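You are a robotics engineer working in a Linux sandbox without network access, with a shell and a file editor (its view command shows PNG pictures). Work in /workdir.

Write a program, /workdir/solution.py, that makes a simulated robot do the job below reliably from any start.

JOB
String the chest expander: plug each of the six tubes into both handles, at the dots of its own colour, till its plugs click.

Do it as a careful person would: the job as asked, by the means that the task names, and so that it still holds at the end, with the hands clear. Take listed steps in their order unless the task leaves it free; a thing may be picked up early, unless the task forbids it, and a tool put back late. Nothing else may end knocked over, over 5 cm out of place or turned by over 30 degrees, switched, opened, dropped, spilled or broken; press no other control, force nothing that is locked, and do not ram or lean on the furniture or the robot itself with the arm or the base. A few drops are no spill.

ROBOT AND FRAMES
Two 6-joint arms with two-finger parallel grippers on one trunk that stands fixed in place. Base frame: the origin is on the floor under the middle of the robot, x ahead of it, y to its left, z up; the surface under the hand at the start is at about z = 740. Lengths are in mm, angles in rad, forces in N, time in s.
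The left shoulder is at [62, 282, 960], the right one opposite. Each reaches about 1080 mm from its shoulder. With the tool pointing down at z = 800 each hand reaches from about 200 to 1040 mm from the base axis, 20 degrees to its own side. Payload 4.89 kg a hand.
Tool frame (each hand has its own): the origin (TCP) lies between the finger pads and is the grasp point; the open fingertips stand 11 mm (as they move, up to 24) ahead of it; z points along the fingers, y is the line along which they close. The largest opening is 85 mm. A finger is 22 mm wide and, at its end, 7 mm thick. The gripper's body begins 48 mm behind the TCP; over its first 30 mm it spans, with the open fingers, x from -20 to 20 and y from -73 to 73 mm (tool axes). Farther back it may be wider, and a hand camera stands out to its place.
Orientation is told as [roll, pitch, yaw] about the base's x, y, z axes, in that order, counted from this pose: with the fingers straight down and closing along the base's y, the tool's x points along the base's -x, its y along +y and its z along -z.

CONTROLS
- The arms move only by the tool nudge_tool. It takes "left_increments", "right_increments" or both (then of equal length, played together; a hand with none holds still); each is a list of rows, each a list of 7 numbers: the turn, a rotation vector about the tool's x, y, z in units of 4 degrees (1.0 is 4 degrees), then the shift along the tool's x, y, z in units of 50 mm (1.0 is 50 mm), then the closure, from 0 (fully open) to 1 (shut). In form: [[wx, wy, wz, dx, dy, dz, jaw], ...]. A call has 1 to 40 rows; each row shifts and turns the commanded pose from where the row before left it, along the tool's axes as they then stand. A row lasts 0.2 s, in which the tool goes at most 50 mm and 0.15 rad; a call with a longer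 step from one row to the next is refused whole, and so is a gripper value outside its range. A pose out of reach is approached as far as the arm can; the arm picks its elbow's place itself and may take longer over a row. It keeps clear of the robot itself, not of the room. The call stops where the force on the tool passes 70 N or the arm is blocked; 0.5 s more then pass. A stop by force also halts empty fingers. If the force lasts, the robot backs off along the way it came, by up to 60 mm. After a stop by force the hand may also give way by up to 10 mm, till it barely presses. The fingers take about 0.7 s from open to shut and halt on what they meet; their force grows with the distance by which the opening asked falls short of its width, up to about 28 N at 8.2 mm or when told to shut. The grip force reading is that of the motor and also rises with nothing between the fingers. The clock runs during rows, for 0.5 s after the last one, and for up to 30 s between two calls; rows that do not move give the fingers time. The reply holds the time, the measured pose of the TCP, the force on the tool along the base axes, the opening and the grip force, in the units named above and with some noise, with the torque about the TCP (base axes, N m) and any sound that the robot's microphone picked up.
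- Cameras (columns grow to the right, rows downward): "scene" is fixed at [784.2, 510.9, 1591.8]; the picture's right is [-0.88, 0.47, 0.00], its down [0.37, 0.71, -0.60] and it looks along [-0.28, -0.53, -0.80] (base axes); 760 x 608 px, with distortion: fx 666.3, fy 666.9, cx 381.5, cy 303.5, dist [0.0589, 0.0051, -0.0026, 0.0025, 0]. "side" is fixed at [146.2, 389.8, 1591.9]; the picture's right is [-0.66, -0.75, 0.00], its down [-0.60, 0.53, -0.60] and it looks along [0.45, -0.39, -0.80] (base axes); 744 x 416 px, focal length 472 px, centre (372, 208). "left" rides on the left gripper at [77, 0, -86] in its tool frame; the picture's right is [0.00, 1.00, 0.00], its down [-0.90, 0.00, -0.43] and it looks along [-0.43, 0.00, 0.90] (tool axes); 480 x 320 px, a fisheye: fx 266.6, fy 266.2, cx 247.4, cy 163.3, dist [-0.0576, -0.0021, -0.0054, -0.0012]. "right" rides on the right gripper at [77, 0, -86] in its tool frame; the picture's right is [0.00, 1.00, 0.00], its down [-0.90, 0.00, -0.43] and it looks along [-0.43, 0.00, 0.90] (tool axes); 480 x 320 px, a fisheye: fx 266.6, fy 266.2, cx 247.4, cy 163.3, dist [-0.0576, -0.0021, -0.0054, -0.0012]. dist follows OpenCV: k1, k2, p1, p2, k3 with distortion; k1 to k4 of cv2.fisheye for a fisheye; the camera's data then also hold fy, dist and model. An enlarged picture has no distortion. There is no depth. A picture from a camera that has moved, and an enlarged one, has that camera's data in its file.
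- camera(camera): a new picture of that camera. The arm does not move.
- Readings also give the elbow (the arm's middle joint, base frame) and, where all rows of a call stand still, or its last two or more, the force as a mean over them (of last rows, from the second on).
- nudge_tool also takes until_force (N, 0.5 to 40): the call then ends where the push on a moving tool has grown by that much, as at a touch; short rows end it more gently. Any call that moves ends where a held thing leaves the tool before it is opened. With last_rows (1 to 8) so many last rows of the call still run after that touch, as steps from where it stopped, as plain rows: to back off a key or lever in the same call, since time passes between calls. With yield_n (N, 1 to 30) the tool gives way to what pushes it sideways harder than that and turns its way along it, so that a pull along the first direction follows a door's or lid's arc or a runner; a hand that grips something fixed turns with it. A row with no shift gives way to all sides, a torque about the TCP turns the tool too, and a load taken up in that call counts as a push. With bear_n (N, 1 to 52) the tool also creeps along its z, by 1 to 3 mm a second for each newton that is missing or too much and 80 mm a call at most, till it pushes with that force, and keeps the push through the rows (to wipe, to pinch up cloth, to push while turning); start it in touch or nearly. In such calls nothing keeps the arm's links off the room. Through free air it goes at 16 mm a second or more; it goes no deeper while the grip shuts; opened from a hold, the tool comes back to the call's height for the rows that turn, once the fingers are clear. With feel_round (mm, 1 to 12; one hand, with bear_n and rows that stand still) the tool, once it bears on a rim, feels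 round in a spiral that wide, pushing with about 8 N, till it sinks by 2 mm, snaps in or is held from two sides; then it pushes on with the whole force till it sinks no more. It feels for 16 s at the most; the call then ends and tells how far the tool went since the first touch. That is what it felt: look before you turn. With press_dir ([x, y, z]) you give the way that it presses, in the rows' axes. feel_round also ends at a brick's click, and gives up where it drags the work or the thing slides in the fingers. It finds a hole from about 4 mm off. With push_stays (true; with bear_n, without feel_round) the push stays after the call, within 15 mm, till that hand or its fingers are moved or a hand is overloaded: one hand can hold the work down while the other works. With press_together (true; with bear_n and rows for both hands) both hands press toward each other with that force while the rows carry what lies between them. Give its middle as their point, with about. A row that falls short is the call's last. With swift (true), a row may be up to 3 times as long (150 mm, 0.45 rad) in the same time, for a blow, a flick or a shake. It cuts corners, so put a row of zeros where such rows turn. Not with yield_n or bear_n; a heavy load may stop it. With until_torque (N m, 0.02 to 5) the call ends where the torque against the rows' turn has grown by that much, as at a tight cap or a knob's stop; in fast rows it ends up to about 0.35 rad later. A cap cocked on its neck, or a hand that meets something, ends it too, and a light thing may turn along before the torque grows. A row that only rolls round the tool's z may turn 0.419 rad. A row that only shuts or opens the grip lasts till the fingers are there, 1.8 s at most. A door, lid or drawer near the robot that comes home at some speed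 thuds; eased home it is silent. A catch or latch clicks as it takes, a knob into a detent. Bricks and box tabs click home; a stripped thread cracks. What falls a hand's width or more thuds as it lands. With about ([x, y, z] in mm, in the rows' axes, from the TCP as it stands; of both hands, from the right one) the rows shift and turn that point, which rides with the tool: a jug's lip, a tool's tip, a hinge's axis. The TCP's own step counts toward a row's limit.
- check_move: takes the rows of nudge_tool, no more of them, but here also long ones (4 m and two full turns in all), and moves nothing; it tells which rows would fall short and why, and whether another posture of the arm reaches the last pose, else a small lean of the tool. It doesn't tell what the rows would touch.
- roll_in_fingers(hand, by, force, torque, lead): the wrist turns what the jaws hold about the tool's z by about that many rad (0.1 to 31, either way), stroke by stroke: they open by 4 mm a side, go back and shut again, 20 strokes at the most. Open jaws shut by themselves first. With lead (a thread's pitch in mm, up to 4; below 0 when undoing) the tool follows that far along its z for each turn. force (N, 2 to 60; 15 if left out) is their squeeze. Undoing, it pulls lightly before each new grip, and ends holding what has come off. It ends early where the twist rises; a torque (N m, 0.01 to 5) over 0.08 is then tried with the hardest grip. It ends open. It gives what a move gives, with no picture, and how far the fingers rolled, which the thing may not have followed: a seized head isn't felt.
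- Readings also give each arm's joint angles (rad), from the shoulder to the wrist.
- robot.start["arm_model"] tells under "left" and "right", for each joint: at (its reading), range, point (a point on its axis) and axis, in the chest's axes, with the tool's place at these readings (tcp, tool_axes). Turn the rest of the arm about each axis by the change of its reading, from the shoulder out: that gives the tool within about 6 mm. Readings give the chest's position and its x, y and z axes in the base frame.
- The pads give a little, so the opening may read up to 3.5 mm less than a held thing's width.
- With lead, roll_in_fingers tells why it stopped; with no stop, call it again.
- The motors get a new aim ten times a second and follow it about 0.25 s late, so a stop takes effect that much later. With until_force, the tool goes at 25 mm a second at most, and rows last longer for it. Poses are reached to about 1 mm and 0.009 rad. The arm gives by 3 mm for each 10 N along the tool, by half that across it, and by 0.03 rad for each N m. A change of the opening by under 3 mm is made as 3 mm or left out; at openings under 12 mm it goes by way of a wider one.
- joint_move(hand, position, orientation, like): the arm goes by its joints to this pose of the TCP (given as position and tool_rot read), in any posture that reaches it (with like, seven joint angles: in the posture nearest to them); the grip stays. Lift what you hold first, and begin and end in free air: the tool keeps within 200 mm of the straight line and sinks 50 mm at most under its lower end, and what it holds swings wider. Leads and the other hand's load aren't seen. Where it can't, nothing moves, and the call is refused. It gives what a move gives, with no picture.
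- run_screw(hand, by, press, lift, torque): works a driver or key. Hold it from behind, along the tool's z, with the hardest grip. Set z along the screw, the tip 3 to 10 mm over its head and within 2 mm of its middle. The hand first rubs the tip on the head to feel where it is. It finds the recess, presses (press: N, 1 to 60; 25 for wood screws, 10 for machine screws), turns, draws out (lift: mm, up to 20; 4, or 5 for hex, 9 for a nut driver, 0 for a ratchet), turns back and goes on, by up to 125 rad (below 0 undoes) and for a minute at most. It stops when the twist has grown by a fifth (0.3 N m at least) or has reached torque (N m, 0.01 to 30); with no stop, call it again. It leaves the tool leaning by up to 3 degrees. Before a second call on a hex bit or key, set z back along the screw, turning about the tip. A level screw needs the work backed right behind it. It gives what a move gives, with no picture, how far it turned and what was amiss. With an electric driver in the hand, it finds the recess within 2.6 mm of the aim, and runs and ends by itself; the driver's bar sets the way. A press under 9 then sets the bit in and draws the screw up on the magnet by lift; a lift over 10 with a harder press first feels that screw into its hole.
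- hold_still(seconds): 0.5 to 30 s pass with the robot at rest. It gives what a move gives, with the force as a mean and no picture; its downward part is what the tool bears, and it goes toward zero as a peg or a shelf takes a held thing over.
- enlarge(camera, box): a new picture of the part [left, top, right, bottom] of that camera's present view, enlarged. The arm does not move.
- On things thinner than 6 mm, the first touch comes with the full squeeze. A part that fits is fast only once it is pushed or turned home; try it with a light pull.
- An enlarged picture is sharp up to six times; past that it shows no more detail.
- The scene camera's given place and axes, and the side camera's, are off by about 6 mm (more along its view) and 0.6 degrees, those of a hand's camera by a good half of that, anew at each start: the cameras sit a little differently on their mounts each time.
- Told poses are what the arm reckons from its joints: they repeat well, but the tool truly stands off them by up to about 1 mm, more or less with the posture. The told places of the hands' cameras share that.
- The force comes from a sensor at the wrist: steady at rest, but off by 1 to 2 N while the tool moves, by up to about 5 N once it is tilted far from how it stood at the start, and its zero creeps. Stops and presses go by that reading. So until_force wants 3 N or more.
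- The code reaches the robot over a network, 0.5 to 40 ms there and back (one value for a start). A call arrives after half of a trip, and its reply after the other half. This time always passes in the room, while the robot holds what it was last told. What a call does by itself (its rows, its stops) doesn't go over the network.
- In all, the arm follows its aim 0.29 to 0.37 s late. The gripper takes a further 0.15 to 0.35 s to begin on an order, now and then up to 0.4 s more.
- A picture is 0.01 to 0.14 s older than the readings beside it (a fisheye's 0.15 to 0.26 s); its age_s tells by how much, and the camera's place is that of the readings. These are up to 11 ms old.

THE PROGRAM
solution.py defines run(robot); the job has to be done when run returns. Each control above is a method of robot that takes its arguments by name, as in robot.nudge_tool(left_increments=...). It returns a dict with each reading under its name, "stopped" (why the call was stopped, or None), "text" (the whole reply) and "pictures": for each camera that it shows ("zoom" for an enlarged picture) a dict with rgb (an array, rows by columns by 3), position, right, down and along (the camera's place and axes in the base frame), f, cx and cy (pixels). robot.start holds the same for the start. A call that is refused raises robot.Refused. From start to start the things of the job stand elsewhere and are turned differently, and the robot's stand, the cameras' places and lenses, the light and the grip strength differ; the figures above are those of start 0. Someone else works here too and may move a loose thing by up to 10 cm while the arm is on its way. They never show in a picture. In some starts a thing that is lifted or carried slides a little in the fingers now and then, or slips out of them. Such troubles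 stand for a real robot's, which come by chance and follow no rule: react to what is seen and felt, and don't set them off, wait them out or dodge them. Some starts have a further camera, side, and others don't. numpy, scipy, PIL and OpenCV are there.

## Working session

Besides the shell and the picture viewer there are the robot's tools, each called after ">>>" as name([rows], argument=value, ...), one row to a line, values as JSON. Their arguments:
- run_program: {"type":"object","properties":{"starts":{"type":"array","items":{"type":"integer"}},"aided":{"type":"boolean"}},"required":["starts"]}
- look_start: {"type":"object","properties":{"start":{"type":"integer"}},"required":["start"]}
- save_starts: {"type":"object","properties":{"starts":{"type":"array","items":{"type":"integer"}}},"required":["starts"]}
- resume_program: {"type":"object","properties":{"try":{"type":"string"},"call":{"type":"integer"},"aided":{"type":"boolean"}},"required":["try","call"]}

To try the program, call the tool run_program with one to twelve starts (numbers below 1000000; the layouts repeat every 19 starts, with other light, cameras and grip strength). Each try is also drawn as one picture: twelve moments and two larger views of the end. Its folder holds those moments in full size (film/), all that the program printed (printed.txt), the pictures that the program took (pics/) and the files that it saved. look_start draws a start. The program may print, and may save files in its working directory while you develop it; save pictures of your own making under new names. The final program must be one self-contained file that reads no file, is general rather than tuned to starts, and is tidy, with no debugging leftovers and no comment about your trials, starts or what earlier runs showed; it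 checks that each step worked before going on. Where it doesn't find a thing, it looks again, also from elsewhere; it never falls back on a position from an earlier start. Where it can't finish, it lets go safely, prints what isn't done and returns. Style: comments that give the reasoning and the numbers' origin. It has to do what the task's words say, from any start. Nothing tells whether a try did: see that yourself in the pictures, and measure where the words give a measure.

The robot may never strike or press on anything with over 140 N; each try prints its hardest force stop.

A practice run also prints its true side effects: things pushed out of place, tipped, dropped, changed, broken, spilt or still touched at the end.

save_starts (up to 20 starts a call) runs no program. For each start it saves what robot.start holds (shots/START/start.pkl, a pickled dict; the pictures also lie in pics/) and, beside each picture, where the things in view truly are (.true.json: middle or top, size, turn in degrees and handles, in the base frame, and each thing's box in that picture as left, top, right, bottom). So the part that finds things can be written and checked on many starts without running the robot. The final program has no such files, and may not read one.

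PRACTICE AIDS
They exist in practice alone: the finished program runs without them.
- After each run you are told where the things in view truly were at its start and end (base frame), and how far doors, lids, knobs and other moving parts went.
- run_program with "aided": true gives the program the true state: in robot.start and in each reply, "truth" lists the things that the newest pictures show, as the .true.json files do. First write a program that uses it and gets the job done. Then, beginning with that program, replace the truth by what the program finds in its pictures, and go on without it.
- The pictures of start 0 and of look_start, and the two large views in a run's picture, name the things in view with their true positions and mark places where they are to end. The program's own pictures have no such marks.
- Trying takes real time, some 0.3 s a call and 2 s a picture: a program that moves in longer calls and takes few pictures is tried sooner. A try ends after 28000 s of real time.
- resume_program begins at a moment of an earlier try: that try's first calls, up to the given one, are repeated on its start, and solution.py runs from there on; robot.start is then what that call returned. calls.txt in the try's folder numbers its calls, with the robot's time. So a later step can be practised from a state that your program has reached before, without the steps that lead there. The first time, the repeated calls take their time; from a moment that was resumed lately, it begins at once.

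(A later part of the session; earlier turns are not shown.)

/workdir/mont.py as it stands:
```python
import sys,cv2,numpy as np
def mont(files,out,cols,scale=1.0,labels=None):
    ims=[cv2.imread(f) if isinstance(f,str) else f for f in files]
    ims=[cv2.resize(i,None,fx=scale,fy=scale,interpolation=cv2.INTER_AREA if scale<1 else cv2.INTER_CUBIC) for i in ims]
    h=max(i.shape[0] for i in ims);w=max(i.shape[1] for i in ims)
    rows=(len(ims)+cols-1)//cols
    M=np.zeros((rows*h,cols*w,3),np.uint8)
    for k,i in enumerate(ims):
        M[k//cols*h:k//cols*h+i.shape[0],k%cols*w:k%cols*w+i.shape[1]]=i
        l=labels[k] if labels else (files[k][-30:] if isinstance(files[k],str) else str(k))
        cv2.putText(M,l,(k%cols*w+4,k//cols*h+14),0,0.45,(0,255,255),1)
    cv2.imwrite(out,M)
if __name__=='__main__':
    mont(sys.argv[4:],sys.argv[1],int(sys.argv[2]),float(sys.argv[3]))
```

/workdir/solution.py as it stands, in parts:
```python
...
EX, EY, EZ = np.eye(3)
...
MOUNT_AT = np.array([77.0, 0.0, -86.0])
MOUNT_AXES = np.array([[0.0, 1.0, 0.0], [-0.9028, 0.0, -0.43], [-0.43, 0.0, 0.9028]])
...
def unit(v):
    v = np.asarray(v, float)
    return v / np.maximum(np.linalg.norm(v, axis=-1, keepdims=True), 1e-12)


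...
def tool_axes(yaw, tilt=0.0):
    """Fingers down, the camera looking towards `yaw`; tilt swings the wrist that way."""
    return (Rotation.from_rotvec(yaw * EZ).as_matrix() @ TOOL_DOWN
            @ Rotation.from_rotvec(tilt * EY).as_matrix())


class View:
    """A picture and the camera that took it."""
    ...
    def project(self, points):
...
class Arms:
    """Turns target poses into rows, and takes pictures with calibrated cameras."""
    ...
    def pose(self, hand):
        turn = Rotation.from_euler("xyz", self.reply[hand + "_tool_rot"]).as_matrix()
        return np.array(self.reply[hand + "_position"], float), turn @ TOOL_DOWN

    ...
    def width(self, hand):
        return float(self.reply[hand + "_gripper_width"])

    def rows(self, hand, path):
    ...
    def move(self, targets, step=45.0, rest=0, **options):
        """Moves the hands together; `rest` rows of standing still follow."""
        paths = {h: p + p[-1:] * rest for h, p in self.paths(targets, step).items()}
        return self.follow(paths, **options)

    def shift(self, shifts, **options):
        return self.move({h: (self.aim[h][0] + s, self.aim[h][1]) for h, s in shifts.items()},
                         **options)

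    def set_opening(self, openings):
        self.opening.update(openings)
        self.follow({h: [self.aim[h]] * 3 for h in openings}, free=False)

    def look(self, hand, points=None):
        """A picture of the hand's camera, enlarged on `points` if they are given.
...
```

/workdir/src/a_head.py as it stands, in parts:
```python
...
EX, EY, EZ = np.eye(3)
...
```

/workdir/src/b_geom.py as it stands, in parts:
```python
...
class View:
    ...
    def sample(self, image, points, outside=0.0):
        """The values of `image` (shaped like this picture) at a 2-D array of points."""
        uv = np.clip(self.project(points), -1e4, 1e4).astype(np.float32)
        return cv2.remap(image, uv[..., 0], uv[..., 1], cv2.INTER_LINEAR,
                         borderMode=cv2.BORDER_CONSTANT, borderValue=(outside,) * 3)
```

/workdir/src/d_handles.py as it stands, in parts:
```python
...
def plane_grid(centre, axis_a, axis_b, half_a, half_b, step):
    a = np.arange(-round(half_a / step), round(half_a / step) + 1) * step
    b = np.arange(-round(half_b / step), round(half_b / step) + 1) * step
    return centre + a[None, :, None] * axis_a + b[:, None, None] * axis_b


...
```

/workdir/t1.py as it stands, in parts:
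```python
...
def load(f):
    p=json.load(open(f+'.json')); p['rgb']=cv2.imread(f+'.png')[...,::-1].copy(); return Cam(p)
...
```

>>> run_program(starts=[0,1,2,3,4,5,6,7,8,9])

```text
start 0: the program ran to its end; ended at 26 s after 21 calls; force stops 0; side effects: none; picture: runs/006_start0/film.png
truly, at the start (base frame, mm): yellow tube middle [605.0, 48.0, 745.0]; yellow plug middle [575.0, 222.0, 747.0], turned -171.0 degrees; yellow plug middle [632.0, -126.0, 747.0], turned 7.0 degrees; red tube middle [480.0, 2.0, 745.0]; red plug middle [457.0, 177.0, 747.0], turned -172.0 degrees; red plug middle [504.0, -173.0, 747.0], turned 8.0 degrees; green tube middle [713.0, -49.0, 749.0]; green plug middle [692.0, 125.0, 747.0], turned -177.0 degrees; green plug middle [766.0, -216.0, 747.0], turned 13.0 degrees; blue tube middle [560.0, -48.0, 745.0]; blue plug middle [559.0, 129.0, 747.0], turned 0.0 degrees; blue plug middle [559.0, -225.0, 747.0], turned -180.0 degrees; purple tube middle [690.0, -157.0, 745.0]; purple plug middle [744.0, 11.0, 747.0], turned 166.0 degrees; purple plug middle [638.0, -326.0, 747.0], turned -14.0 degrees; black tube middle [639.0, -1.0, 754.0]
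truly, at the end (base frame, mm): yellow tube middle [605.0, 48.0, 745.0]; yellow plug middle [575.0, 222.0, 747.0], turned -171.0 degrees; yellow plug middle [632.0, -126.0, 747.0], turned 7.0 degrees; red tube middle [480.0, 2.0, 745.0]; red plug middle [457.0, 177.0, 747.0], turned -172.0 degrees; red plug middle [504.0, -173.0, 747.0], turned 8.0 degrees; green tube middle [713.0, -49.0, 749.0]; green plug middle [692.0, 125.0, 747.0], turned -177.0 degrees; green plug middle [766.0, -216.0, 747.0], turned 13.0 degrees; blue tube middle [560.0, -48.0, 745.0]; blue plug middle [559.0, 129.0, 747.0], turned 0.0 degrees; blue plug middle [559.0, -225.0, 747.0], turned -180.0 degrees; purple tube middle [690.0, -157.0, 745.0]; purple plug middle [744.0, 11.0, 747.0], turned 166.0 degrees; purple plug middle [638.0, -326.0, 747.0], turned -14.0 degrees; black tube middle [639.0, -1.0, 754.0]
left True [ 0.   -0.    3.88] [812.68 117.87 782.54] 0.0054 0.009
right True [0.   0.   0.69] [ 809.29 -261.45  782.51] 0.0045 0.016
left True [-5.47 -0.05  4.18] [812.49 124.52 782.65] 0.0058 0.025
right True [-1.54  0.03  0.58] [ 809.47 -262.64  782.46] 0.0022 0.014
left True [-5.73  0.08  4.24] [812.35 124.86 782.72] 0.0053 0.022
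right True [-1.59  1.27  0.73] [ 810.73 -262.69  782.46] 0.0003 0.029
left True [-5.75  0.42  3.9 ] [812.24 124.66 782.88] 0.0057 0.041
right True [-0.82  1.97  2.  ] [ 811.28 -263.01  781.49] 0.0007 0.049
left True [-5.4   0.41  4.73] [812.17 124.72 782.26] 0.0059 0.096
right True [-0.79  2.09  2.14] [ 811.25 -263.    781.42] 0.0009 0.079
span 387.718440663568
True None

start 1: the program ran to its end; ended at 25 s after 21 calls; force stops 0; side effects: none; picture: runs/006_start1/film.png
truly, at the start (base frame, mm): yellow tube middle [630.0, 73.0, 750.0]; yellow plug middle [719.0, 225.0, 747.0], turned -29.0 degrees; yellow plug middle [538.0, -76.0, 749.0], turned -174.0 degrees; red tube middle [573.0, -122.0, 748.0]; red plug middle [550.0, 53.0, 747.0], turned -170.0 degrees; red plug middle [594.0, -297.0, 747.0], turned 5.0 degrees; green tube middle [821.0, -15.0, 745.0]; green plug middle [791.0, 159.0, 747.0], turned 10.0 degrees; green plug middle [850.0, -189.0, 747.0], turned -170.0 degrees; blue tube middle [598.0, 27.0, 745.0]; blue plug middle [658.0, 194.0, 747.0], turned 161.0 degrees; blue plug middle [540.0, -139.0, 747.0], turned -15.0 degrees; purple tube middle [752.0, -18.0, 745.0]; purple plug middle [747.0, 158.0, 747.0], turned -171.0 degrees; purple plug middle [759.0, -194.0, 747.0], turned 0.0 degrees; black tube middle [674.0, -131.0, 745.0]
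truly, at the end (base frame, mm): yellow tube middle [630.0, 73.0, 750.0]; yellow plug middle [719.0, 225.0, 747.0], turned -29.0 degrees; yellow plug middle [538.0, -76.0, 749.0], turned -174.0 degrees; red tube middle [573.0, -122.0, 748.0]; red plug middle [550.0, 53.0, 747.0], turned -170.0 degrees; red plug middle [594.0, -297.0, 747.0], turned 5.0 degrees; green tube middle [821.0, -15.0, 745.0]; green plug middle [791.0, 159.0, 747.0], turned 10.0 degrees; green plug middle [850.0, -189.0, 747.0], turned -170.0 degrees; blue tube middle [598.0, 27.0, 745.0]; blue plug middle [658.0, 194.0, 747.0], turned 161.0 degrees; blue plug middle [540.0, -139.0, 747.0], turned -15.0 degrees; purple tube middle [752.0, -18.0, 745.0]; purple plug middle [747.0, 158.0, 747.0], turned -171.0 degrees; purple plug middle [759.0, -194.0, 747.0], turned 0.0 degrees; black tube middle [674.0, -131.0, 745.0]
left True [-0.01  0.02  1.99] [912.03 123.58 782.53] 0.0019 0.013
right True [ 0.   -0.01 -6.56] [ 909.98 -266.21  782.45] 0.0069 0.006
left True [6.75 3.97 4.92] [903.85 129.57 782.72] 0.0092 0.074
right True [ 4.87 -0.23 -5.4 ] [ 909.48 -264.89  782.58] 0.0064 0.032
left True [ 5.82 -4.92  1.43] [914.67 123.72 784.46] 0.0144 0.207
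right True [ 4.69  3.97 -6.28] [ 913.93 -263.17  782.85] 0.0071 0.074
left True [ 1.41 -1.05 -4.76] [911.47 122.57 788.92] 0.0062 0.196
right True [ 2.75  2.6  -8.81] [ 912.67 -262.76  784.55] 0.0052 0.074
left True [ 0.68 -1.9  -0.21] [911.54 122.69 783.95] 0.0268 0.273
right True [ 2.74  2.61 -7.89] [ 912.63 -262.75  783.61] 0.0073 0.09
span 385.4465087186491
True None

start 2: the program ran to its end; ended at 27 s after 21 calls; force stops 0; side effects: none; picture: runs/006_start2/film.png
truly, at the start (base frame, mm): yellow tube middle [756.0, 64.0, 745.0]; yellow plug middle [701.0, 231.0, 747.0], turned 15.0 degrees; yellow plug middle [814.0, -103.0, 747.0], turned -162.0 degrees; red tube middle [475.0, 22.0, 745.0]; red plug middle [452.0, 197.0, 747.0], turned -173.0 degrees; red plug middle [498.0, -153.0, 747.0], turned 7.0 degrees; green tube middle [761.0, -15.0, 745.0]; green plug middle [709.0, 153.0, 747.0], turned 17.0 degrees; green plug middle [813.0, -184.0, 747.0], turned -164.0 degrees; blue tube middle [563.0, 12.0, 745.0]; blue plug middle [584.0, 187.0, 747.0], turned 174.0 degrees; blue plug middle [542.0, -163.0, 747.0], turned -8.0 degrees; purple tube middle [730.0, -131.0, 747.0]; purple plug middle [756.0, 43.0, 753.0], turned -7.0 degrees; purple plug middle [703.0, -306.0, 747.0], turned 172.0 degrees; black tube middle [624.0, -103.0, 745.0]
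truly, at the end (base frame, mm): yellow tube middle [756.0, 64.0, 745.0]; yellow plug middle [701.0, 231.0, 747.0], turned 15.0 degrees; yellow plug middle [814.0, -103.0, 747.0], turned -162.0 degrees; red tube middle [475.0, 22.0, 745.0]; red plug middle [452.0, 197.0, 747.0], turned -173.0 degrees; red plug middle [498.0, -153.0, 747.0], turned 7.0 degrees; green tube middle [761.0, -15.0, 745.0]; green plug middle [709.0, 153.0, 747.0], turned 17.0 degrees; green plug middle [813.0, -184.0, 747.0], turned -164.0 degrees; blue tube middle [563.0, 12.0, 745.0]; blue plug middle [584.0, 187.0, 747.0], turned 174.0 degrees; blue plug middle [542.0, -163.0, 747.0], turned -8.0 degrees; purple tube middle [730.0, -131.0, 747.0]; purple plug middle [756.0, 43.0, 753.0], turned -7.0 degrees; purple plug middle [703.0, -306.0, 747.0], turned 172.0 degrees; black tube middle [624.0, -103.0, 745.0]
left True [-0.    0.   -1.84] [862.39 122.07 782.47] -0.0026 0.006
right True [0.   0.   1.86] [ 861.76 -262.21  782.53] -0.0024 0.012
left True [-2.6  -0.11 -2.37] [862.8  122.95 782.3 ] -0.0029 0.013
right True [0.32 0.   1.88] [ 860.76 -261.87  782.53] -0.004 0.013
left True [-2.42  0.93 -2.29] [861.75 122.84 782.17] -0.0025 0.022
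right True [-0.15  1.21  2.41] [ 861.97 -262.91  782.45] -0.0046 0.025
left True [-2.33  0.78 -2.19] [861.83 122.95 782.05] -0.0009 0.039
right True [-0.17  1.64  2.65] [ 862.07 -263.2   782.33] -0.0028 0.048
left True [-2.02  0.84 -1.31] [861.8  123.01 781.37] -0.0016 0.084
right True [-0.16  1.71  2.65] [ 862.05 -263.19  782.34] -0.0027 0.067
span 386.2014476555542
True None

start 3: the program ran to its end; ended at 26 s after 21 calls; force stops 0; side effects: none; picture: runs/006_start3/film.png
truly, at the start (base frame, mm): yellow tube middle [725.0, 15.0, 745.0]; yellow plug middle [665.0, 182.0, 747.0], turned 21.0 degrees; yellow plug middle [779.0, -153.0, 747.0], turned -164.0 degrees; red tube middle [492.0, -3.0, 745.0]; red plug middle [462.0, 170.0, 747.0], turned 5.0 degrees; red plug middle [547.0, -170.0, 747.0], turned -156.0 degrees; green tube middle [730.0, -37.0, 749.0]; green plug middle [742.0, 139.0, 747.0], turned -175.0 degrees; green plug middle [735.0, -213.0, 747.0], turned 3.0 degrees; blue tube middle [608.0, -82.0, 745.0]; blue plug middle [664.0, 82.0, 747.0], turned -30.0 degrees; blue plug middle [602.0, -255.0, 747.0], turned -173.0 degrees; purple tube middle [630.0, -127.0, 747.0]; purple plug middle [528.0, 16.0, 747.0], turned -147.0 degrees; purple plug middle [747.0, -259.0, 747.0], turned 43.0 degrees; black tube middle [511.0, 29.0, 749.0]
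truly, at the end (base frame, mm): yellow tube middle [725.0, 15.0, 745.0]; yellow plug middle [665.0, 182.0, 747.0], turned 21.0 degrees; yellow plug middle [779.0, -153.0, 747.0], turned -164.0 degrees; red tube middle [492.0, -3.0, 745.0]; red plug middle [462.0, 170.0, 747.0], turned 5.0 degrees; red plug middle [547.0, -170.0, 747.0], turned -156.0 degrees; green tube middle [730.0, -37.0, 749.0]; green plug middle [742.0, 139.0, 747.0], turned -175.0 degrees; green plug middle [735.0, -213.0, 747.0], turned 3.0 degrees; blue tube middle [608.0, -82.0, 745.0]; blue plug middle [664.0, 82.0, 747.0], turned -30.0 degrees; blue plug middle [602.0, -255.0, 747.0], turned -173.0 degrees; purple tube middle [630.0, -127.0, 747.0]; purple plug middle [528.0, 16.0, 747.0], turned -147.0 degrees; purple plug middle [747.0, -259.0, 747.0], turned 43.0 degrees; black tube middle [511.0, 29.0, 749.0]
left True [ 0.01 -0.01  4.12] [859.33 119.69 782.55] -0.0032 0.006
right True [-0.   -0.   -2.06] [ 858.75 -267.61  782.47] -0.0052 0.008
left True [-2.49 -0.01  4.38] [860.02 123.24 782.64] -0.0019 0.028
right True [ 3.64 -0.03 -2.39] [ 859.96 -262.73  782.37] 0.0003 0.025
left True [-2.34 -1.69  4.33] [861.68 123.04 782.61] -0.0024 0.028
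right True [ 4.1   1.54 -2.56] [ 861.57 -261.93  782.33] -0.0019 0.041
left True [-2.08 -2.35  5.07] [862.   123.4  782.14] -0.0021 0.056
right True [ 4.65  2.02 -1.52] [ 861.93 -262.12  781.57] 0.0012 0.042
left True [-2.29 -2.47  4.41] [862.01 123.35 782.62] -0.0018 0.09
right True [ 4.49  1.9  -1.96] [ 861.98 -262.1   781.9 ] -0.0002 0.097
span 385.4566907913413
True None

start 4: the program ran to its end; ended at 26 s after 21 calls; force stops 0; side effects: none; picture: runs/006_start4/film.png
truly, at the start (base frame, mm): yellow tube middle [641.0, -91.0, 745.0]; yellow plug middle [591.0, 78.0, 747.0], turned 15.0 degrees; yellow plug middle [700.0, -257.0, 747.0], turned -158.0 degrees; red tube middle [407.0, -125.0, 748.0]; red plug middle [464.0, 42.0, 747.0], turned 171.0 degrees; red plug middle [358.0, -294.0, 747.0], turned -15.0 degrees; green tube middle [632.0, -146.0, 751.0]; green plug middle [628.0, 30.0, 747.0], turned 2.0 degrees; green plug middle [641.0, -322.0, 747.0], turned -175.0 degrees; blue tube middle [419.0, -16.0, 745.0]; blue plug middle [413.0, 161.0, 747.0], turned -180.0 degrees; blue plug middle [423.0, -192.0, 747.0], turned 0.0 degrees; purple tube middle [634.0, -199.0, 748.0]; purple plug middle [720.0, -46.0, 747.0], turned 148.0 degrees; purple plug middle [577.0, -365.0, 747.0], turned -15.0 degrees; black tube middle [534.0, -125.0, 745.0]
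truly, at the end (base frame, mm): yellow tube middle [641.0, -91.0, 745.0]; yellow plug middle [591.0, 78.0, 747.0], turned 15.0 degrees; yellow plug middle [700.0, -257.0, 747.0], turned -158.0 degrees; red tube middle [407.0, -125.0, 748.0]; red plug middle [464.0, 42.0, 747.0], turned 171.0 degrees; red plug middle [358.0, -294.0, 747.0], turned -15.0 degrees; green tube middle [632.0, -146.0, 751.0]; green plug middle [628.0, 30.0, 747.0], turned 2.0 degrees; green plug middle [641.0, -322.0, 747.0], turned -175.0 degrees; blue tube middle [419.0, -16.0, 745.0]; blue plug middle [413.0, 161.0, 747.0], turned -180.0 degrees; blue plug middle [423.0, -192.0, 747.0], turned 0.0 degrees; purple tube middle [634.0, -199.0, 748.0]; purple plug middle [720.0, -46.0, 747.0], turned 148.0 degrees; purple plug middle [577.0, -365.0, 747.0], turned -15.0 degrees; black tube middle [534.0, -125.0, 745.0]
left True [-0.   -0.    4.14] [758.01  20.94 782.55] 0.002 0.015
right True [ 0.01 -0.   -1.58] [ 760.02 -363.61  782.48] -0.0071 0.016
left True [-2.52 -0.02  4.18] [759.83  23.8  782.57] -0.0005 0.018
right True [-1.19 -0.17 -2.02] [ 760.75 -363.3   782.33] -0.0005 0.025
left True [-2.12 -1.17  3.69] [760.93  22.99 782.63] -0.0022 0.03
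right True [-0.75  1.53 -2.18] [ 762.41 -362.8   782.2 ] -0.0 0.034
left True [-1.94 -1.69  4.27] [761.19  23.29 782.26] -0.0017 0.055
right True [-0.96  1.43 -2.43] [ 762.24 -362.77  782.44] 0.0023 0.038
left True [-2.14 -1.79  3.67] [761.2   23.24 782.72] -0.0013 0.082
right True [-0.71  1.42 -1.69] [ 762.2  -362.82  781.92] 0.0025 0.076
span 386.0587082106955
True None

start 5: the program ran to its end; ended at 27 s after 21 calls; force stops 0; side effects: none; picture: runs/006_start5/film.png
truly, at the start (base frame, mm): yellow tube middle [622.0, -74.0, 745.0]; yellow plug middle [624.0, 103.0, 747.0], turned -174.0 degrees; yellow plug middle [620.0, -251.0, 747.0], turned -2.0 degrees; red tube middle [460.0, -38.0, 745.0]; red plug middle [506.0, 132.0, 747.0], turned 165.0 degrees; red plug middle [415.0, -209.0, 747.0], turned -15.0 degrees; green tube middle [724.0, -2.0, 745.0]; green plug middle [699.0, 173.0, 747.0], turned -35.0 degrees; green plug middle [749.0, -176.0, 747.0], turned 8.0 degrees; blue tube middle [553.0, -111.0, 745.0]; blue plug middle [552.0, 66.0, 747.0], turned -179.0 degrees; blue plug middle [554.0, -287.0, 747.0], turned -1.0 degrees; purple tube middle [712.0, -173.0, 748.0]; purple plug middle [767.0, -6.0, 747.0], turned -178.0 degrees; purple plug middle [668.0, -344.0, 747.0], turned -11.0 degrees; black tube middle [592.0, -142.0, 745.0]
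truly, at the end (base frame, mm): yellow tube middle [622.0, -74.0, 745.0]; yellow plug middle [624.0, 103.0, 747.0], turned -174.0 degrees; yellow plug middle [620.0, -251.0, 747.0], turned -2.0 degrees; red tube middle [460.0, -38.0, 745.0]; red plug middle [506.0, 132.0, 747.0], turned 165.0 degrees; red plug middle [415.0, -209.0, 747.0], turned -15.0 degrees; green tube middle [724.0, -2.0, 745.0]; green plug middle [699.0, 173.0, 747.0], turned -35.0 degrees; green plug middle [749.0, -176.0, 747.0], turned 8.0 degrees; blue tube middle [553.0, -111.0, 745.0]; blue plug middle [552.0, 66.0, 747.0], turned -179.0 degrees; blue plug middle [554.0, -287.0, 747.0], turned -1.0 degrees; purple tube middle [712.0, -173.0, 748.0]; purple plug middle [767.0, -6.0, 747.0], turned -178.0 degrees; purple plug middle [668.0, -344.0, 747.0], turned -11.0 degrees; black tube middle [592.0, -142.0, 745.0]
left True [-0.   -0.   -1.62] [808.41  72.32 782.48] 0.007 0.006
right True [ 0.   -0.    0.88] [ 812.99 -310.74  782.51] -0.0058 0.014
left True [-1.55 -0.03 -1.56] [809.81  74.24 782.51] 0.0013 0.018
right True [-1.79 -0.05  1.07] [ 812.62 -313.34  782.58] -0.0037 0.018
left True [-0.85 -2.37 -2.34] [812.01  72.87 782.54] -0.0014 0.038
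right True [-1.98 -0.31  1.14] [ 812.36 -313.51  782.63] -0.0043 0.023
left True [-0.77 -2.18 -2.41] [811.97  72.69 782.55] -0.0025 0.048
right True [-1.9  -0.89  0.9 ] [ 812.28 -313.12  782.72] -0.0044 0.068
left True [-0.8  -2.28 -2.48] [811.95  72.67 782.66] -0.0015 0.07
right True [-1.87 -1.02  1.08] [ 812.3  -313.14  782.61] -0.0037 0.08
span 385.81474744502214
True None

start 6: the program ran to its end; ended at 26 s after 21 calls; force stops 0; side effects: none; picture: runs/006_start6/film.png
truly, at the start (base frame, mm): yellow tube middle [657.0, 55.0, 745.0]; yellow plug middle [660.0, 232.0, 747.0], turned -174.0 degrees; yellow plug middle [655.0, -121.0, 747.0], turned -3.0 degrees; red tube middle [570.0, -120.0, 745.0]; red plug middle [567.0, 57.0, 747.0], turned -179.0 degrees; red plug middle [575.0, -296.0, 747.0], turned 1.0 degrees; green tube middle [747.0, -24.0, 748.0]; green plug middle [734.0, 152.0, 747.0], turned 1.0 degrees; green plug middle [762.0, -200.0, 747.0], turned -174.0 degrees; blue tube middle [536.0, 39.0, 745.0]; blue plug middle [523.0, 215.0, 747.0], turned -175.0 degrees; blue plug middle [550.0, -137.0, 747.0], turned 4.0 degrees; purple tube middle [718.0, -89.0, 748.0]; purple plug middle [706.0, 87.0, 747.0], turned 179.0 degrees; purple plug middle [752.0, -261.0, 747.0], turned -6.0 degrees; black tube middle [735.0, -181.0, 745.0]
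truly, at the end (base frame, mm): yellow tube middle [657.0, 55.0, 745.0]; yellow plug middle [660.0, 232.0, 747.0], turned -174.0 degrees; yellow plug middle [655.0, -121.0, 747.0], turned -3.0 degrees; red tube middle [570.0, -120.0, 745.0]; red plug middle [567.0, 57.0, 747.0], turned -179.0 degrees; red plug middle [575.0, -296.0, 747.0], turned 1.0 degrees; green tube middle [747.0, -24.0, 748.0]; green plug middle [734.0, 152.0, 747.0], turned 1.0 degrees; green plug middle [762.0, -200.0, 747.0], turned -174.0 degrees; blue tube middle [536.0, 39.0, 745.0]; blue plug middle [523.0, 215.0, 747.0], turned -175.0 degrees; blue plug middle [550.0, -137.0, 747.0], turned 4.0 degrees; purple tube middle [718.0, -89.0, 748.0]; purple plug middle [706.0, 87.0, 747.0], turned 179.0 degrees; purple plug middle [752.0, -261.0, 747.0], turned -6.0 degrees; black tube middle [735.0, -181.0, 745.0]
left True [ 0.  0. -2.] [863.33 124.19 782.47] 0.0014 0.018
no rings right 0 0
left True [ 0.21 -0.01 -2.57] [862.83 122.35 782.32] -0.0002 0.025
no rings right 0 -0.35
left True [ 0.42  1.32 -2.48] [861.45 122.21 782.18] -0.0003 0.031
no rings right 0.7 0
left True [ 0.67  0.64 -1.69] [861.77 122.6  781.62] -0.0015 0.056
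right True [ 0.    0.   -1.04] [ 860.01 -266.95  782.48] -0.0031 0.006
left True [ 0.27  0.71 -2.6 ] [861.87 122.54 782.35] -0.0016 0.108
right True [-1.84  3.87 -1.16] [ 862.44 -262.67  782.49] -0.0012 0.044
span 385.20738225780366
True None

start 7: the program ran to its end; ended at 27 s after 21 calls; force stops 0; side effects: none; picture: runs/006_start7/film.png
truly, at the start (base frame, mm): yellow tube middle [796.0, 58.0, 745.0]; yellow plug middle [657.0, 164.0, 747.0], turned -132.0 degrees; yellow plug middle [955.0, -13.0, 747.0], turned 74.0 degrees; red tube middle [555.0, -134.0, 745.0]; red plug middle [585.0, 40.0, 747.0], turned 170.0 degrees; red plug middle [526.0, -308.0, 747.0], turned -10.0 degrees; green tube middle [776.0, 7.0, 749.0]; green plug middle [761.0, 182.0, 747.0], turned -163.0 degrees; green plug middle [798.0, -168.0, 747.0], turned 8.0 degrees; blue tube middle [605.0, -23.0, 745.0]; blue plug middle [606.0, 153.0, 747.0], turned -179.0 degrees; blue plug middle [605.0, -200.0, 747.0], turned -1.0 degrees; purple tube middle [692.0, -84.0, 745.0]; purple plug middle [706.0, 92.0, 747.0], turned 176.0 degrees; purple plug middle [678.0, -260.0, 747.0], turned -6.0 degrees; black tube middle [620.0, -137.0, 745.0]
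truly, at the end (base frame, mm): yellow tube middle [796.0, 58.0, 745.0]; yellow plug middle [657.0, 164.0, 747.0], turned -132.0 degrees; yellow plug middle [955.0, -13.0, 747.0], turned 74.0 degrees; red tube middle [555.0, -134.0, 745.0]; red plug middle [585.0, 40.0, 747.0], turned 170.0 degrees; red plug middle [526.0, -308.0, 747.0], turned -10.0 degrees; green tube middle [776.0, 7.0, 749.0]; green plug middle [761.0, 182.0, 747.0], turned -163.0 degrees; green plug middle [798.0, -168.0, 747.0], turned 8.0 degrees; blue tube middle [605.0, -23.0, 745.0]; blue plug middle [606.0, 153.0, 747.0], turned -179.0 degrees; blue plug middle [605.0, -200.0, 747.0], turned -1.0 degrees; purple tube middle [692.0, -84.0, 745.0]; purple plug middle [706.0, 92.0, 747.0], turned 176.0 degrees; purple plug middle [678.0, -260.0, 747.0], turned -6.0 degrees; black tube middle [620.0, -137.0, 745.0]
left True [ 0.01  0.01 -2.12] [860.57 124.49 782.47] -0.0004 0.035
right True [-0.    0.   -3.09] [ 860.81 -264.2   782.46] 0.0022 0.009
left True [-0.31 -0.06 -2.55] [858.44 123.43 782.33] -0.002 0.033
right True [ 0.26 -0.01 -4.26] [ 859.97 -260.65  782.25] 0.0016 0.03
left True [-0.12 -4.72 -2.58] [863.11 123.34 782.3 ] -0.0018 0.03
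right True [-0.36  1.6  -3.48] [ 861.62 -262.17  782.03] 0.002 0.05
left True [-0.72 -4.48 -3.33] [862.73 123.32 782.92] -0.0034 0.038
right True [ 0.65  1.99 -2.08] [ 862.19 -262.2   780.86] 0.0021 0.054
left True [-0.53 -4.49 -2.77] [862.7  123.36 782.5 ] -0.0028 0.065
right True [ 0.54  1.99 -2.45] [ 862.19 -262.19  781.12] 0.0024 0.06
span 385.5468035719821
True None

start 8: the program ran to its end; ended at 26 s after 21 calls; force stops 0; side effects: none; picture: runs/006_start8/film.png
truly, at the start (base frame, mm): yellow tube middle [592.0, -18.0, 745.0]; yellow plug middle [560.0, 155.0, 747.0], turned -166.0 degrees; yellow plug middle [624.0, -192.0, 747.0], turned 9.0 degrees; red tube middle [476.0, -69.0, 745.0]; red plug middle [441.0, 104.0, 747.0], turned -168.0 degrees; red plug middle [511.0, -242.0, 747.0], turned 11.0 degrees; green tube middle [725.0, -79.0, 745.0]; green plug middle [689.0, 94.0, 747.0], turned 8.0 degrees; green plug middle [766.0, -250.0, 747.0], turned -169.0 degrees; blue tube middle [679.0, 25.0, 745.0]; blue plug middle [630.0, 195.0, 747.0], turned -164.0 degrees; blue plug middle [732.0, -143.0, 747.0], turned 18.0 degrees; purple tube middle [649.0, -168.0, 745.0]; purple plug middle [637.0, 8.0, 747.0], turned -180.0 degrees; purple plug middle [669.0, -344.0, 747.0], turned 6.0 degrees; black tube middle [694.0, -200.0, 753.0]
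truly, at the end (base frame, mm): yellow tube middle [592.0, -18.0, 745.0]; yellow plug middle [560.0, 155.0, 747.0], turned -166.0 degrees; yellow plug middle [624.0, -192.0, 747.0], turned 9.0 degrees; red tube middle [476.0, -69.0, 745.0]; red plug middle [441.0, 104.0, 747.0], turned -168.0 degrees; red plug middle [511.0, -242.0, 747.0], turned 11.0 degrees; green tube middle [725.0, -79.0, 745.0]; green plug middle [689.0, 94.0, 747.0], turned 8.0 degrees; green plug middle [766.0, -250.0, 747.0], turned -169.0 degrees; blue tube middle [679.0, 25.0, 745.0]; blue plug middle [630.0, 195.0, 747.0], turned -164.0 degrees; blue plug middle [732.0, -143.0, 747.0], turned 18.0 degrees; purple tube middle [649.0, -168.0, 745.0]; purple plug middle [637.0, 8.0, 747.0], turned -180.0 degrees; purple plug middle [669.0, -344.0, 747.0], turned 6.0 degrees; black tube middle [694.0, -200.0, 753.0]
left True [ 0.   -0.01 -2.64] [813.32  72.92 782.47] 0.0026 0.017
right True [ 0.01 -0.    3.55] [ 813.16 -307.66  782.54] -0.002 0.012
left True [-0.38  0.04 -2.41] [813.44  74.14 782.54] 0.0016 0.018
right True [-5.52 -0.04  3.55] [ 813.48 -313.18  782.52] 0.0001 0.039
left True [ 0.26  2.03 -3.06] [811.4   72.78 782.63] 0.0004 0.036
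right True [-5.66 -1.1   3.76] [ 812.47 -313.45  782.48] -0.0019 0.038
left True [ 0.32  1.03 -2.1 ] [811.73  73.37 782.15] 0.0005 0.104
right True [-5.43 -1.51  3.72] [ 812.47 -313.1   782.45] -0.0001 0.072
left True [ 0.28  0.98 -2.24] [811.71  73.35 782.25] 0.0002 0.097
right True [-5.5  -1.42  3.36] [ 812.45 -313.06  782.66] -0.0002 0.076
span 386.40869171252535
True None

start 9: the program ran to its end; ended at 27 s after 21 calls; force stops 0; side effects: none; picture: runs/006_start9/film.png
truly, at the start (base frame, mm): yellow tube middle [624.0, 32.0, 749.0]; yellow plug middle [566.0, 198.0, 747.0], turned -165.0 degrees; yellow plug middle [705.0, -124.0, 747.0], turned 17.0 degrees; red tube middle [493.0, -4.0, 745.0]; red plug middle [460.0, 169.0, 747.0], turned -169.0 degrees; red plug middle [526.0, -177.0, 747.0], turned 11.0 degrees; green tube middle [772.0, 41.0, 745.0]; green plug middle [715.0, 208.0, 747.0], turned -162.0 degrees; green plug middle [832.0, -125.0, 747.0], turned 19.0 degrees; blue tube middle [587.0, -41.0, 745.0]; blue plug middle [567.0, 135.0, 747.0], turned -172.0 degrees; blue plug middle [605.0, -216.0, 747.0], turned 6.0 degrees; purple tube middle [782.0, -142.0, 750.0]; purple plug middle [854.0, 19.0, 747.0], turned -24.0 degrees; purple plug middle [709.0, -302.0, 747.0], turned 158.0 degrees; black tube middle [643.0, -126.0, 745.0]
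truly, at the end (base frame, mm): yellow tube middle [624.0, 32.0, 749.0]; yellow plug middle [566.0, 198.0, 747.0], turned -165.0 degrees; yellow plug middle [705.0, -124.0, 747.0], turned 17.0 degrees; red tube middle [493.0, -4.0, 745.0]; red plug middle [460.0, 169.0, 747.0], turned -169.0 degrees; red plug middle [526.0, -177.0, 747.0], turned 11.0 degrees; green tube middle [772.0, 41.0, 745.0]; green plug middle [715.0, 208.0, 747.0], turned -162.0 degrees; green plug middle [832.0, -125.0, 747.0], turned 19.0 degrees; blue tube middle [587.0, -41.0, 745.0]; blue plug middle [567.0, 135.0, 747.0], turned -172.0 degrees; blue plug middle [605.0, -216.0, 747.0], turned 6.0 degrees; purple tube middle [782.0, -142.0, 750.0]; purple plug middle [854.0, 19.0, 747.0], turned -24.0 degrees; purple plug middle [709.0, -302.0, 747.0], turned 158.0 degrees; black tube middle [643.0, -126.0, 745.0]
left True [0.02 0.   8.12] [863.8  113.16 782.56] -0.0039 0.013
right True [ 0.01  0.   -2.32] [ 863.58 -265.54  782.47] -0.0021 0.012
left True [-9.37  0.    8.17] [862.36 122.81 782.55] -0.0007 0.019
right True [ 1.26  0.04 -2.57] [ 863.09 -263.26  782.38] -0.0029 0.015
left True [-9.54  0.5   8.43] [861.88 123.26 782.48] 0.0007 0.021
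right True [ 1.37 -1.49 -2.55] [ 861.55 -263.19  782.32] -0.003 0.014
left True [-9.17  0.68  8.76] [862.02 123.03 782.21] -0.0022 0.055
right True [ 2.14 -1.54 -1.66] [ 861.94 -262.94  781.58] -0.0048 0.066
left True [-9.22  0.76  8.66] [862.04 123.03 782.32] -0.0027 0.063
right True [ 1.87 -1.6  -2.33] [ 861.99 -262.91  782.13] -0.0053 0.091
span 385.9391132446293
True None
```

```bash
cd /workdir; python3 mont.py v/a.png 5 0.7 $(ls runs/006_start1/pics/*zoom.png | head -10 | sed -n '1~2p') $(ls runs/006_start6/pics/*zoom.png | head -10 | sed -n '2~2p')  $(ls runs/006_start0/pics/*zoom.png | tail -4); cat runs/006_start1/calls.txt | head -18 | tr '\n' ';'
```

```text
1 7.7 s nudge_tool;2 8.9 s nudge_tool;3 8.9 s enlarge;4 9.0 s enlarge;5 10.3 s nudge_tool;6 10.3 s enlarge;7 10.5 s enlarge;8 13.2 s nudge_tool;9 13.2 s enlarge;10 13.3 s enlarge;11 17.9 s nudge_tool;12 17.9 s enlarge;13 18.1 s enlarge;14 21.8 s nudge_tool;15 21.8 s enlarge;16 21.9 s enlarge;17 24.9 s nudge_tool;18 24.9 s enlarge;
```

View /workdir/v/a.png

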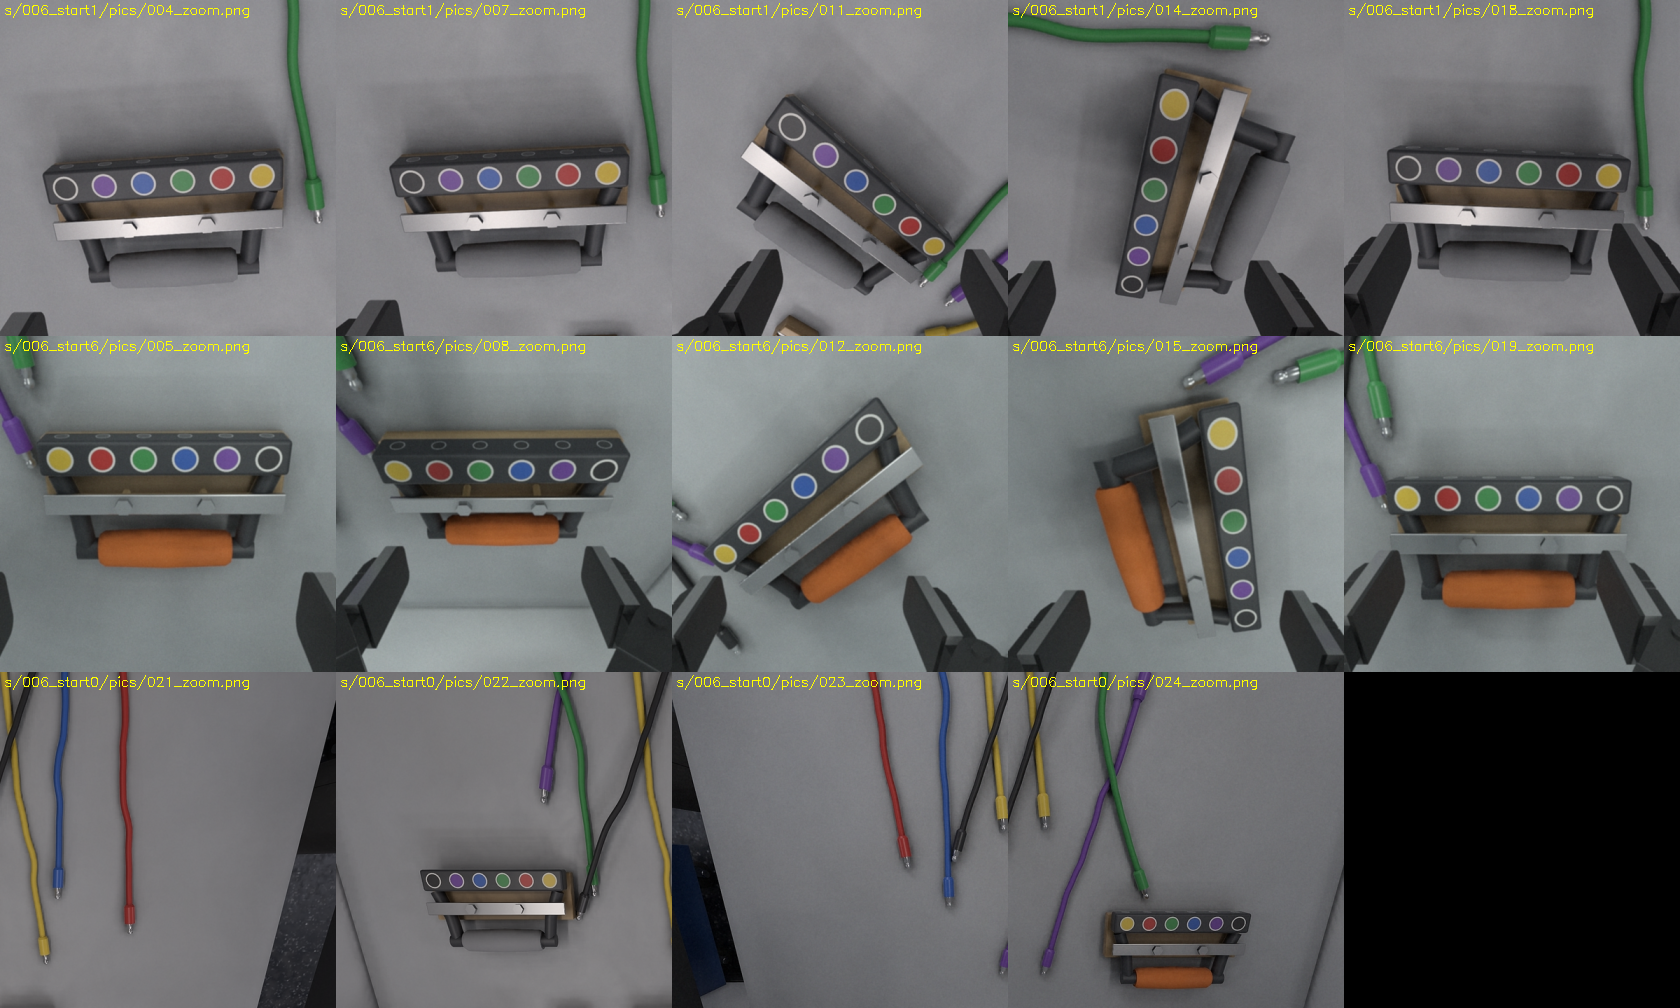

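```bash
cd /workdir; cat > ex6.py <<'E'

import pickle
def run(robot):
    arms=Arms(robot); log=[]
    arms.mount={'left':(MOUNT_AT+[-5.0,1.2,4.2],MOUNT_AXES),'right':(MOUNT_AT+[-1,1.6,1.4],MOUNT_AXES)}
    sc=View(robot.start['pictures']['scene'])
    P=np.array([620,200,1000.]); x=unit(sc.at-P); y=unit(np.cross(EZ,x)); z=np.cross(x,y)
    if z[2]>0: y=-y; z=-z
    A=np.c_[x,y,z]
    # camera on the far side of the scene camera
    A=A@np.diag([-1,-1,1.])
    print(robot.check_move(left_increments=arms.rows('left',[(P,A)]))['text'])
    arms.opening['left']=20
    print(arms.move({'left':(P,A)},rest=3), arms.reply['stopped'], arms.pose('left')[0])
    def zoom(pts):
        uv=sc.project(np.array(pts)); r=robot.enlarge(camera='scene',box=[int(v) for v in (*uv.min(0),*uv.max(0))])
        return list(r['pictures'].values())[0]
    log.append((arms.pose('left'),zoom([P+a*A[:,1]+b*A[:,2] for a in (-80,80) for b in (-90,35)])))
    A2=A@Rotation.from_rotvec([0,0,np.pi/2]).as_matrix()
    print(arms.move({'left':(P,A2)},rest=3), arms.reply['stopped'], arms.pose('left')[0])
    log.append((arms.pose('left'),zoom([P+a*A[:,1]+b*A[:,2] for a in (-120,120) for b in (-200,35)])))
    pickle.dump(log,open('log.pkl','wb'))
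    arms.opening['left']=85
    arms.move({'left':(np.array([600,200,1000.]),tool_axes(np.pi/2))},rest=2)
    arms.move({'left':(np.array([557,330,980.]),tool_axes(np.pi/2))},rest=2); log.append((arms.pose('left'),arms.look('left').__dict__))
    arms.move({'left':(np.array([557,200,900.]),tool_axes(np.pi/2))},rest=2); log.append((arms.pose('left'),arms.look('left').__dict__))
    # the right handle from its end
    arms.move({'right':(np.array([680,-275,830.]),tool_axes(0,-0.5))},rest=2); log.append((arms.pose('right'),arms.look('right',[np.array([725,y,z]) for y in (-380,-230) for z in (735,830)]).__dict__))
    arms.move({'right':(np.array([500,-250,950.]),tool_axes(-np.pi/2))})
    # out of reach
    r=robot.check_move(left_increments=arms.rows('left',[(np.array([984,95,900.]),tool_axes(np.pi/2))])); print(r)
    ok=arms.move({'left':(np.array([984,95,900.]),tool_axes(np.pi/2))},rest=2); print(ok,arms.reply['stopped'],[l for l in arms.reply['text'].split('\n') if not l.startswith(('right','chest'))],list(arms.reply))
    arms.move({'left':(np.array([600,200,900.]),tool_axes(np.pi/2))},rest=2); print(arms.pose('left')[0])
    # one-handed lift of the red tube by its middle
    arms.opening['left']=24
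    G=np.array([480,2,765.3]); A=tool_axes(np.radians(98))
    arms.move({'left':(G+60*EZ,A)},rest=1); arms.move({'left':(G,A)},step=15,rest=2); arms.look('left'); arms.set_opening({'left':0}); print(arms.width('left'),arms.reply['left_grip_force'])
    for dz in (40,60,60):
        arms.shift({'left':dz*EZ},step=20,rest=3); robot.camera(camera='side')
    pickle.dump(log,open('log.pkl','wb'))
E
cat src/[a-d]_*.py ex6.py > solution.py
```

```text
(no output)
```

>>> run_program(starts=[0])

```text
start 0: the program ran to its end; ended at 42 s after 26 calls; force stops 0; side effects: red tube is still touched; picture: runs/007_start0/film.png
truly, at the start (base frame, mm): yellow tube middle [605.0, 48.0, 745.0]; yellow plug middle [575.0, 222.0, 747.0], turned -171.0 degrees; yellow plug middle [632.0, -126.0, 747.0], turned 7.0 degrees; red tube middle [480.0, 2.0, 745.0]; red plug middle [457.0, 177.0, 747.0], turned -172.0 degrees; red plug middle [504.0, -173.0, 747.0], turned 8.0 degrees; green tube middle [713.0, -49.0, 749.0]; green plug middle [692.0, 125.0, 747.0], turned -177.0 degrees; green plug middle [766.0, -216.0, 747.0], turned 13.0 degrees; blue tube middle [560.0, -48.0, 745.0]; blue plug middle [559.0, 129.0, 747.0], turned 0.0 degrees; blue plug middle [559.0, -225.0, 747.0], turned -180.0 degrees; purple tube middle [690.0, -157.0, 745.0]; purple plug middle [744.0, 11.0, 747.0], turned 166.0 degrees; purple plug middle [638.0, -326.0, 747.0], turned -14.0 degrees; black tube middle [639.0, -1.0, 754.0]
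truly, at the end (base frame, mm): yellow tube middle [605.0, 48.0, 745.0]; yellow plug middle [575.0, 222.0, 747.0], turned -171.0 degrees; yellow plug middle [632.0, -126.0, 747.0], turned 7.0 degrees; red tube middle [479.0, 3.0, 867.0]; red plug middle [465.0, 122.0, 794.0], turned 156.0 degrees; red plug middle [492.0, -112.0, 788.0], turned 37.0 degrees; green tube middle [713.0, -49.0, 749.0]; green plug middle [692.0, 125.0, 747.0], turned -177.0 degrees; green plug middle [766.0, -216.0, 747.0], turned 13.0 degrees; blue tube middle [560.0, -48.0, 745.0]; blue plug middle [559.0, 129.0, 747.0], turned 0.0 degrees; blue plug middle [559.0, -225.0, 747.0], turned -180.0 degrees; purple tube middle [690.0, -157.0, 745.0]; purple plug middle [744.0, 11.0, 747.0], turned 166.0 degrees; purple plug middle [638.0, -326.0, 747.0], turned -14.0 degrees; black tube middle [639.0, -1.0, 754.0]
every row is in reach
True None [ 620.3  199.9 1000. ]
True None [ 620.   199.9 1000.3]
{'stopped': None, 'text': 'left hand would fall short: row 1 (row 1: joint 3 at its end (1 is at the shoulder); short by 73.0 mm and 0.0 rad; no clear posture reaches the last pose from here)', 'left hand would fall short': 'row 1 (row 1: joint 3 at its end (1 is at the shoulder); short by 73.0 mm and 0.0 rad; no clear posture reaches the last pose from here)', 'pictures': {}}
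True None ['t: 25.9', 'left_position: [913.6, 112.7, 898.9]', 'left_tool_rot: [-0.004, 0.0, 1.571]', 'left_force: [-0.5, 0.1, -0.4]', 'left_torque: [-0.01, -0.07, 0.01]', 'left_gripper_width: 85.0', 'left_grip_force: 0.0', 'left_joint angles: [0.197, 1.335, 0.0, 0.024, 1.363, 1.573, 1.768]', 'left_elbow: [464.1, 331.9, 1058.9]', 'left hand out of reach, approached as far as the arm can: row 10 (row 10: joint 3 at its end (1 is at the shoulder); short by 29.0 mm and 0.0 rad)', "left joints allow a turn about the tool's z of: [4.712, -1.222]"] ['stopped', 'text', 't', 'left_position', 'left_tool_rot', 'left_force', 'left_torque', 'left_gripper_width', 'left_grip_force', 'left_joint angles', 'left_elbow', 'left hand out of reach, approached as far as the arm can', 'right_position', 'right_tool_rot', 'right_force', 'right_torque', 'right_gripper_width', 'right_grip_force', 'right_joint angles', 'right_elbow', "left joints allow a turn about the tool's z of", 'chest position', 'chest axes', 'pictures']
[600.1 200.1 901.2]
6.8 27.6
```

```bash
cd /workdir; cat > dev.py <<'E'
import glob,pickle,json,time,sys
exec(''.join(open(f).read() for f in sorted(glob.glob('/workdir/src/[a-y]_*.py'))))
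from mont import mont
np.set_printoptions(suppress=True,linewidth=200,precision=2)
def V_(d):
    v=View.__new__(View); v.__dict__=dict(d); return v
def bgr(a): return np.ascontiguousarray(a[...,::-1])
def truth(s):
    T={}
    for f in glob.glob(f'/workdir/shots/{s}/pics/*.true.json'):
        for t in json.load(open(f))['things']: T[(t['name'],tuple(t['centre']))]=t
    return list(T.values())
E
cat > t6.py <<'E'
from dev import *
log=pickle.load(open('runs/007_start0/log.pkl','rb'))
def gridim(v,c,a,b,ha,hb,s,tick):
    g=plane_grid(c,a,b,ha,hb,s); im=bgr(np.clip(v.sample(v.rgb,g).astype(float)**.7*5.5,0,255).astype(np.uint8))
    for t in np.arange(-300,300,tick):
        x=int((t+ha)/s); y=int((t+hb)/s)
        if 0<=x<im.shape[1]: im[::4,x]=(0,255,255); cv2.putText(im,str(t),(x-8,10),0,.35,(0,0,255))
        if 0<=y<im.shape[0]: im[y,::4]=(0,255,255); cv2.putText(im,str(t),(0,y),0,.35,(0,0,255))
    return im
(p,A),pic=log[0]; a=gridim(View(pic),p-A[:,0]*8,A[:,1],A[:,2],80,80,.22,10)
(p,A),pic=log[1]; b=gridim(View(pic),p-A[:,2]*80,A[:,0],A[:,2],120,120,.33,20)
v=V_(log[4][1]); c=gridim(v,np.array([724,-263,782.5]),-EY,-EZ,80,60,.25,10)
mont([a,b],'v/a.png',2,1,['front','side'])
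f=sorted(glob.glob('runs/007_start0/pics/*side.png'))[1:]
mont([c,cv2.resize(bgr(log[2][1]['rgb']),(640,427)),cv2.resize(bgr(log[3][1]['rgb']),(640,427))]+f,'v/b.png',3,.8,list('abcdef'))
E
python3 t6.py
```

```text
(no output)
```

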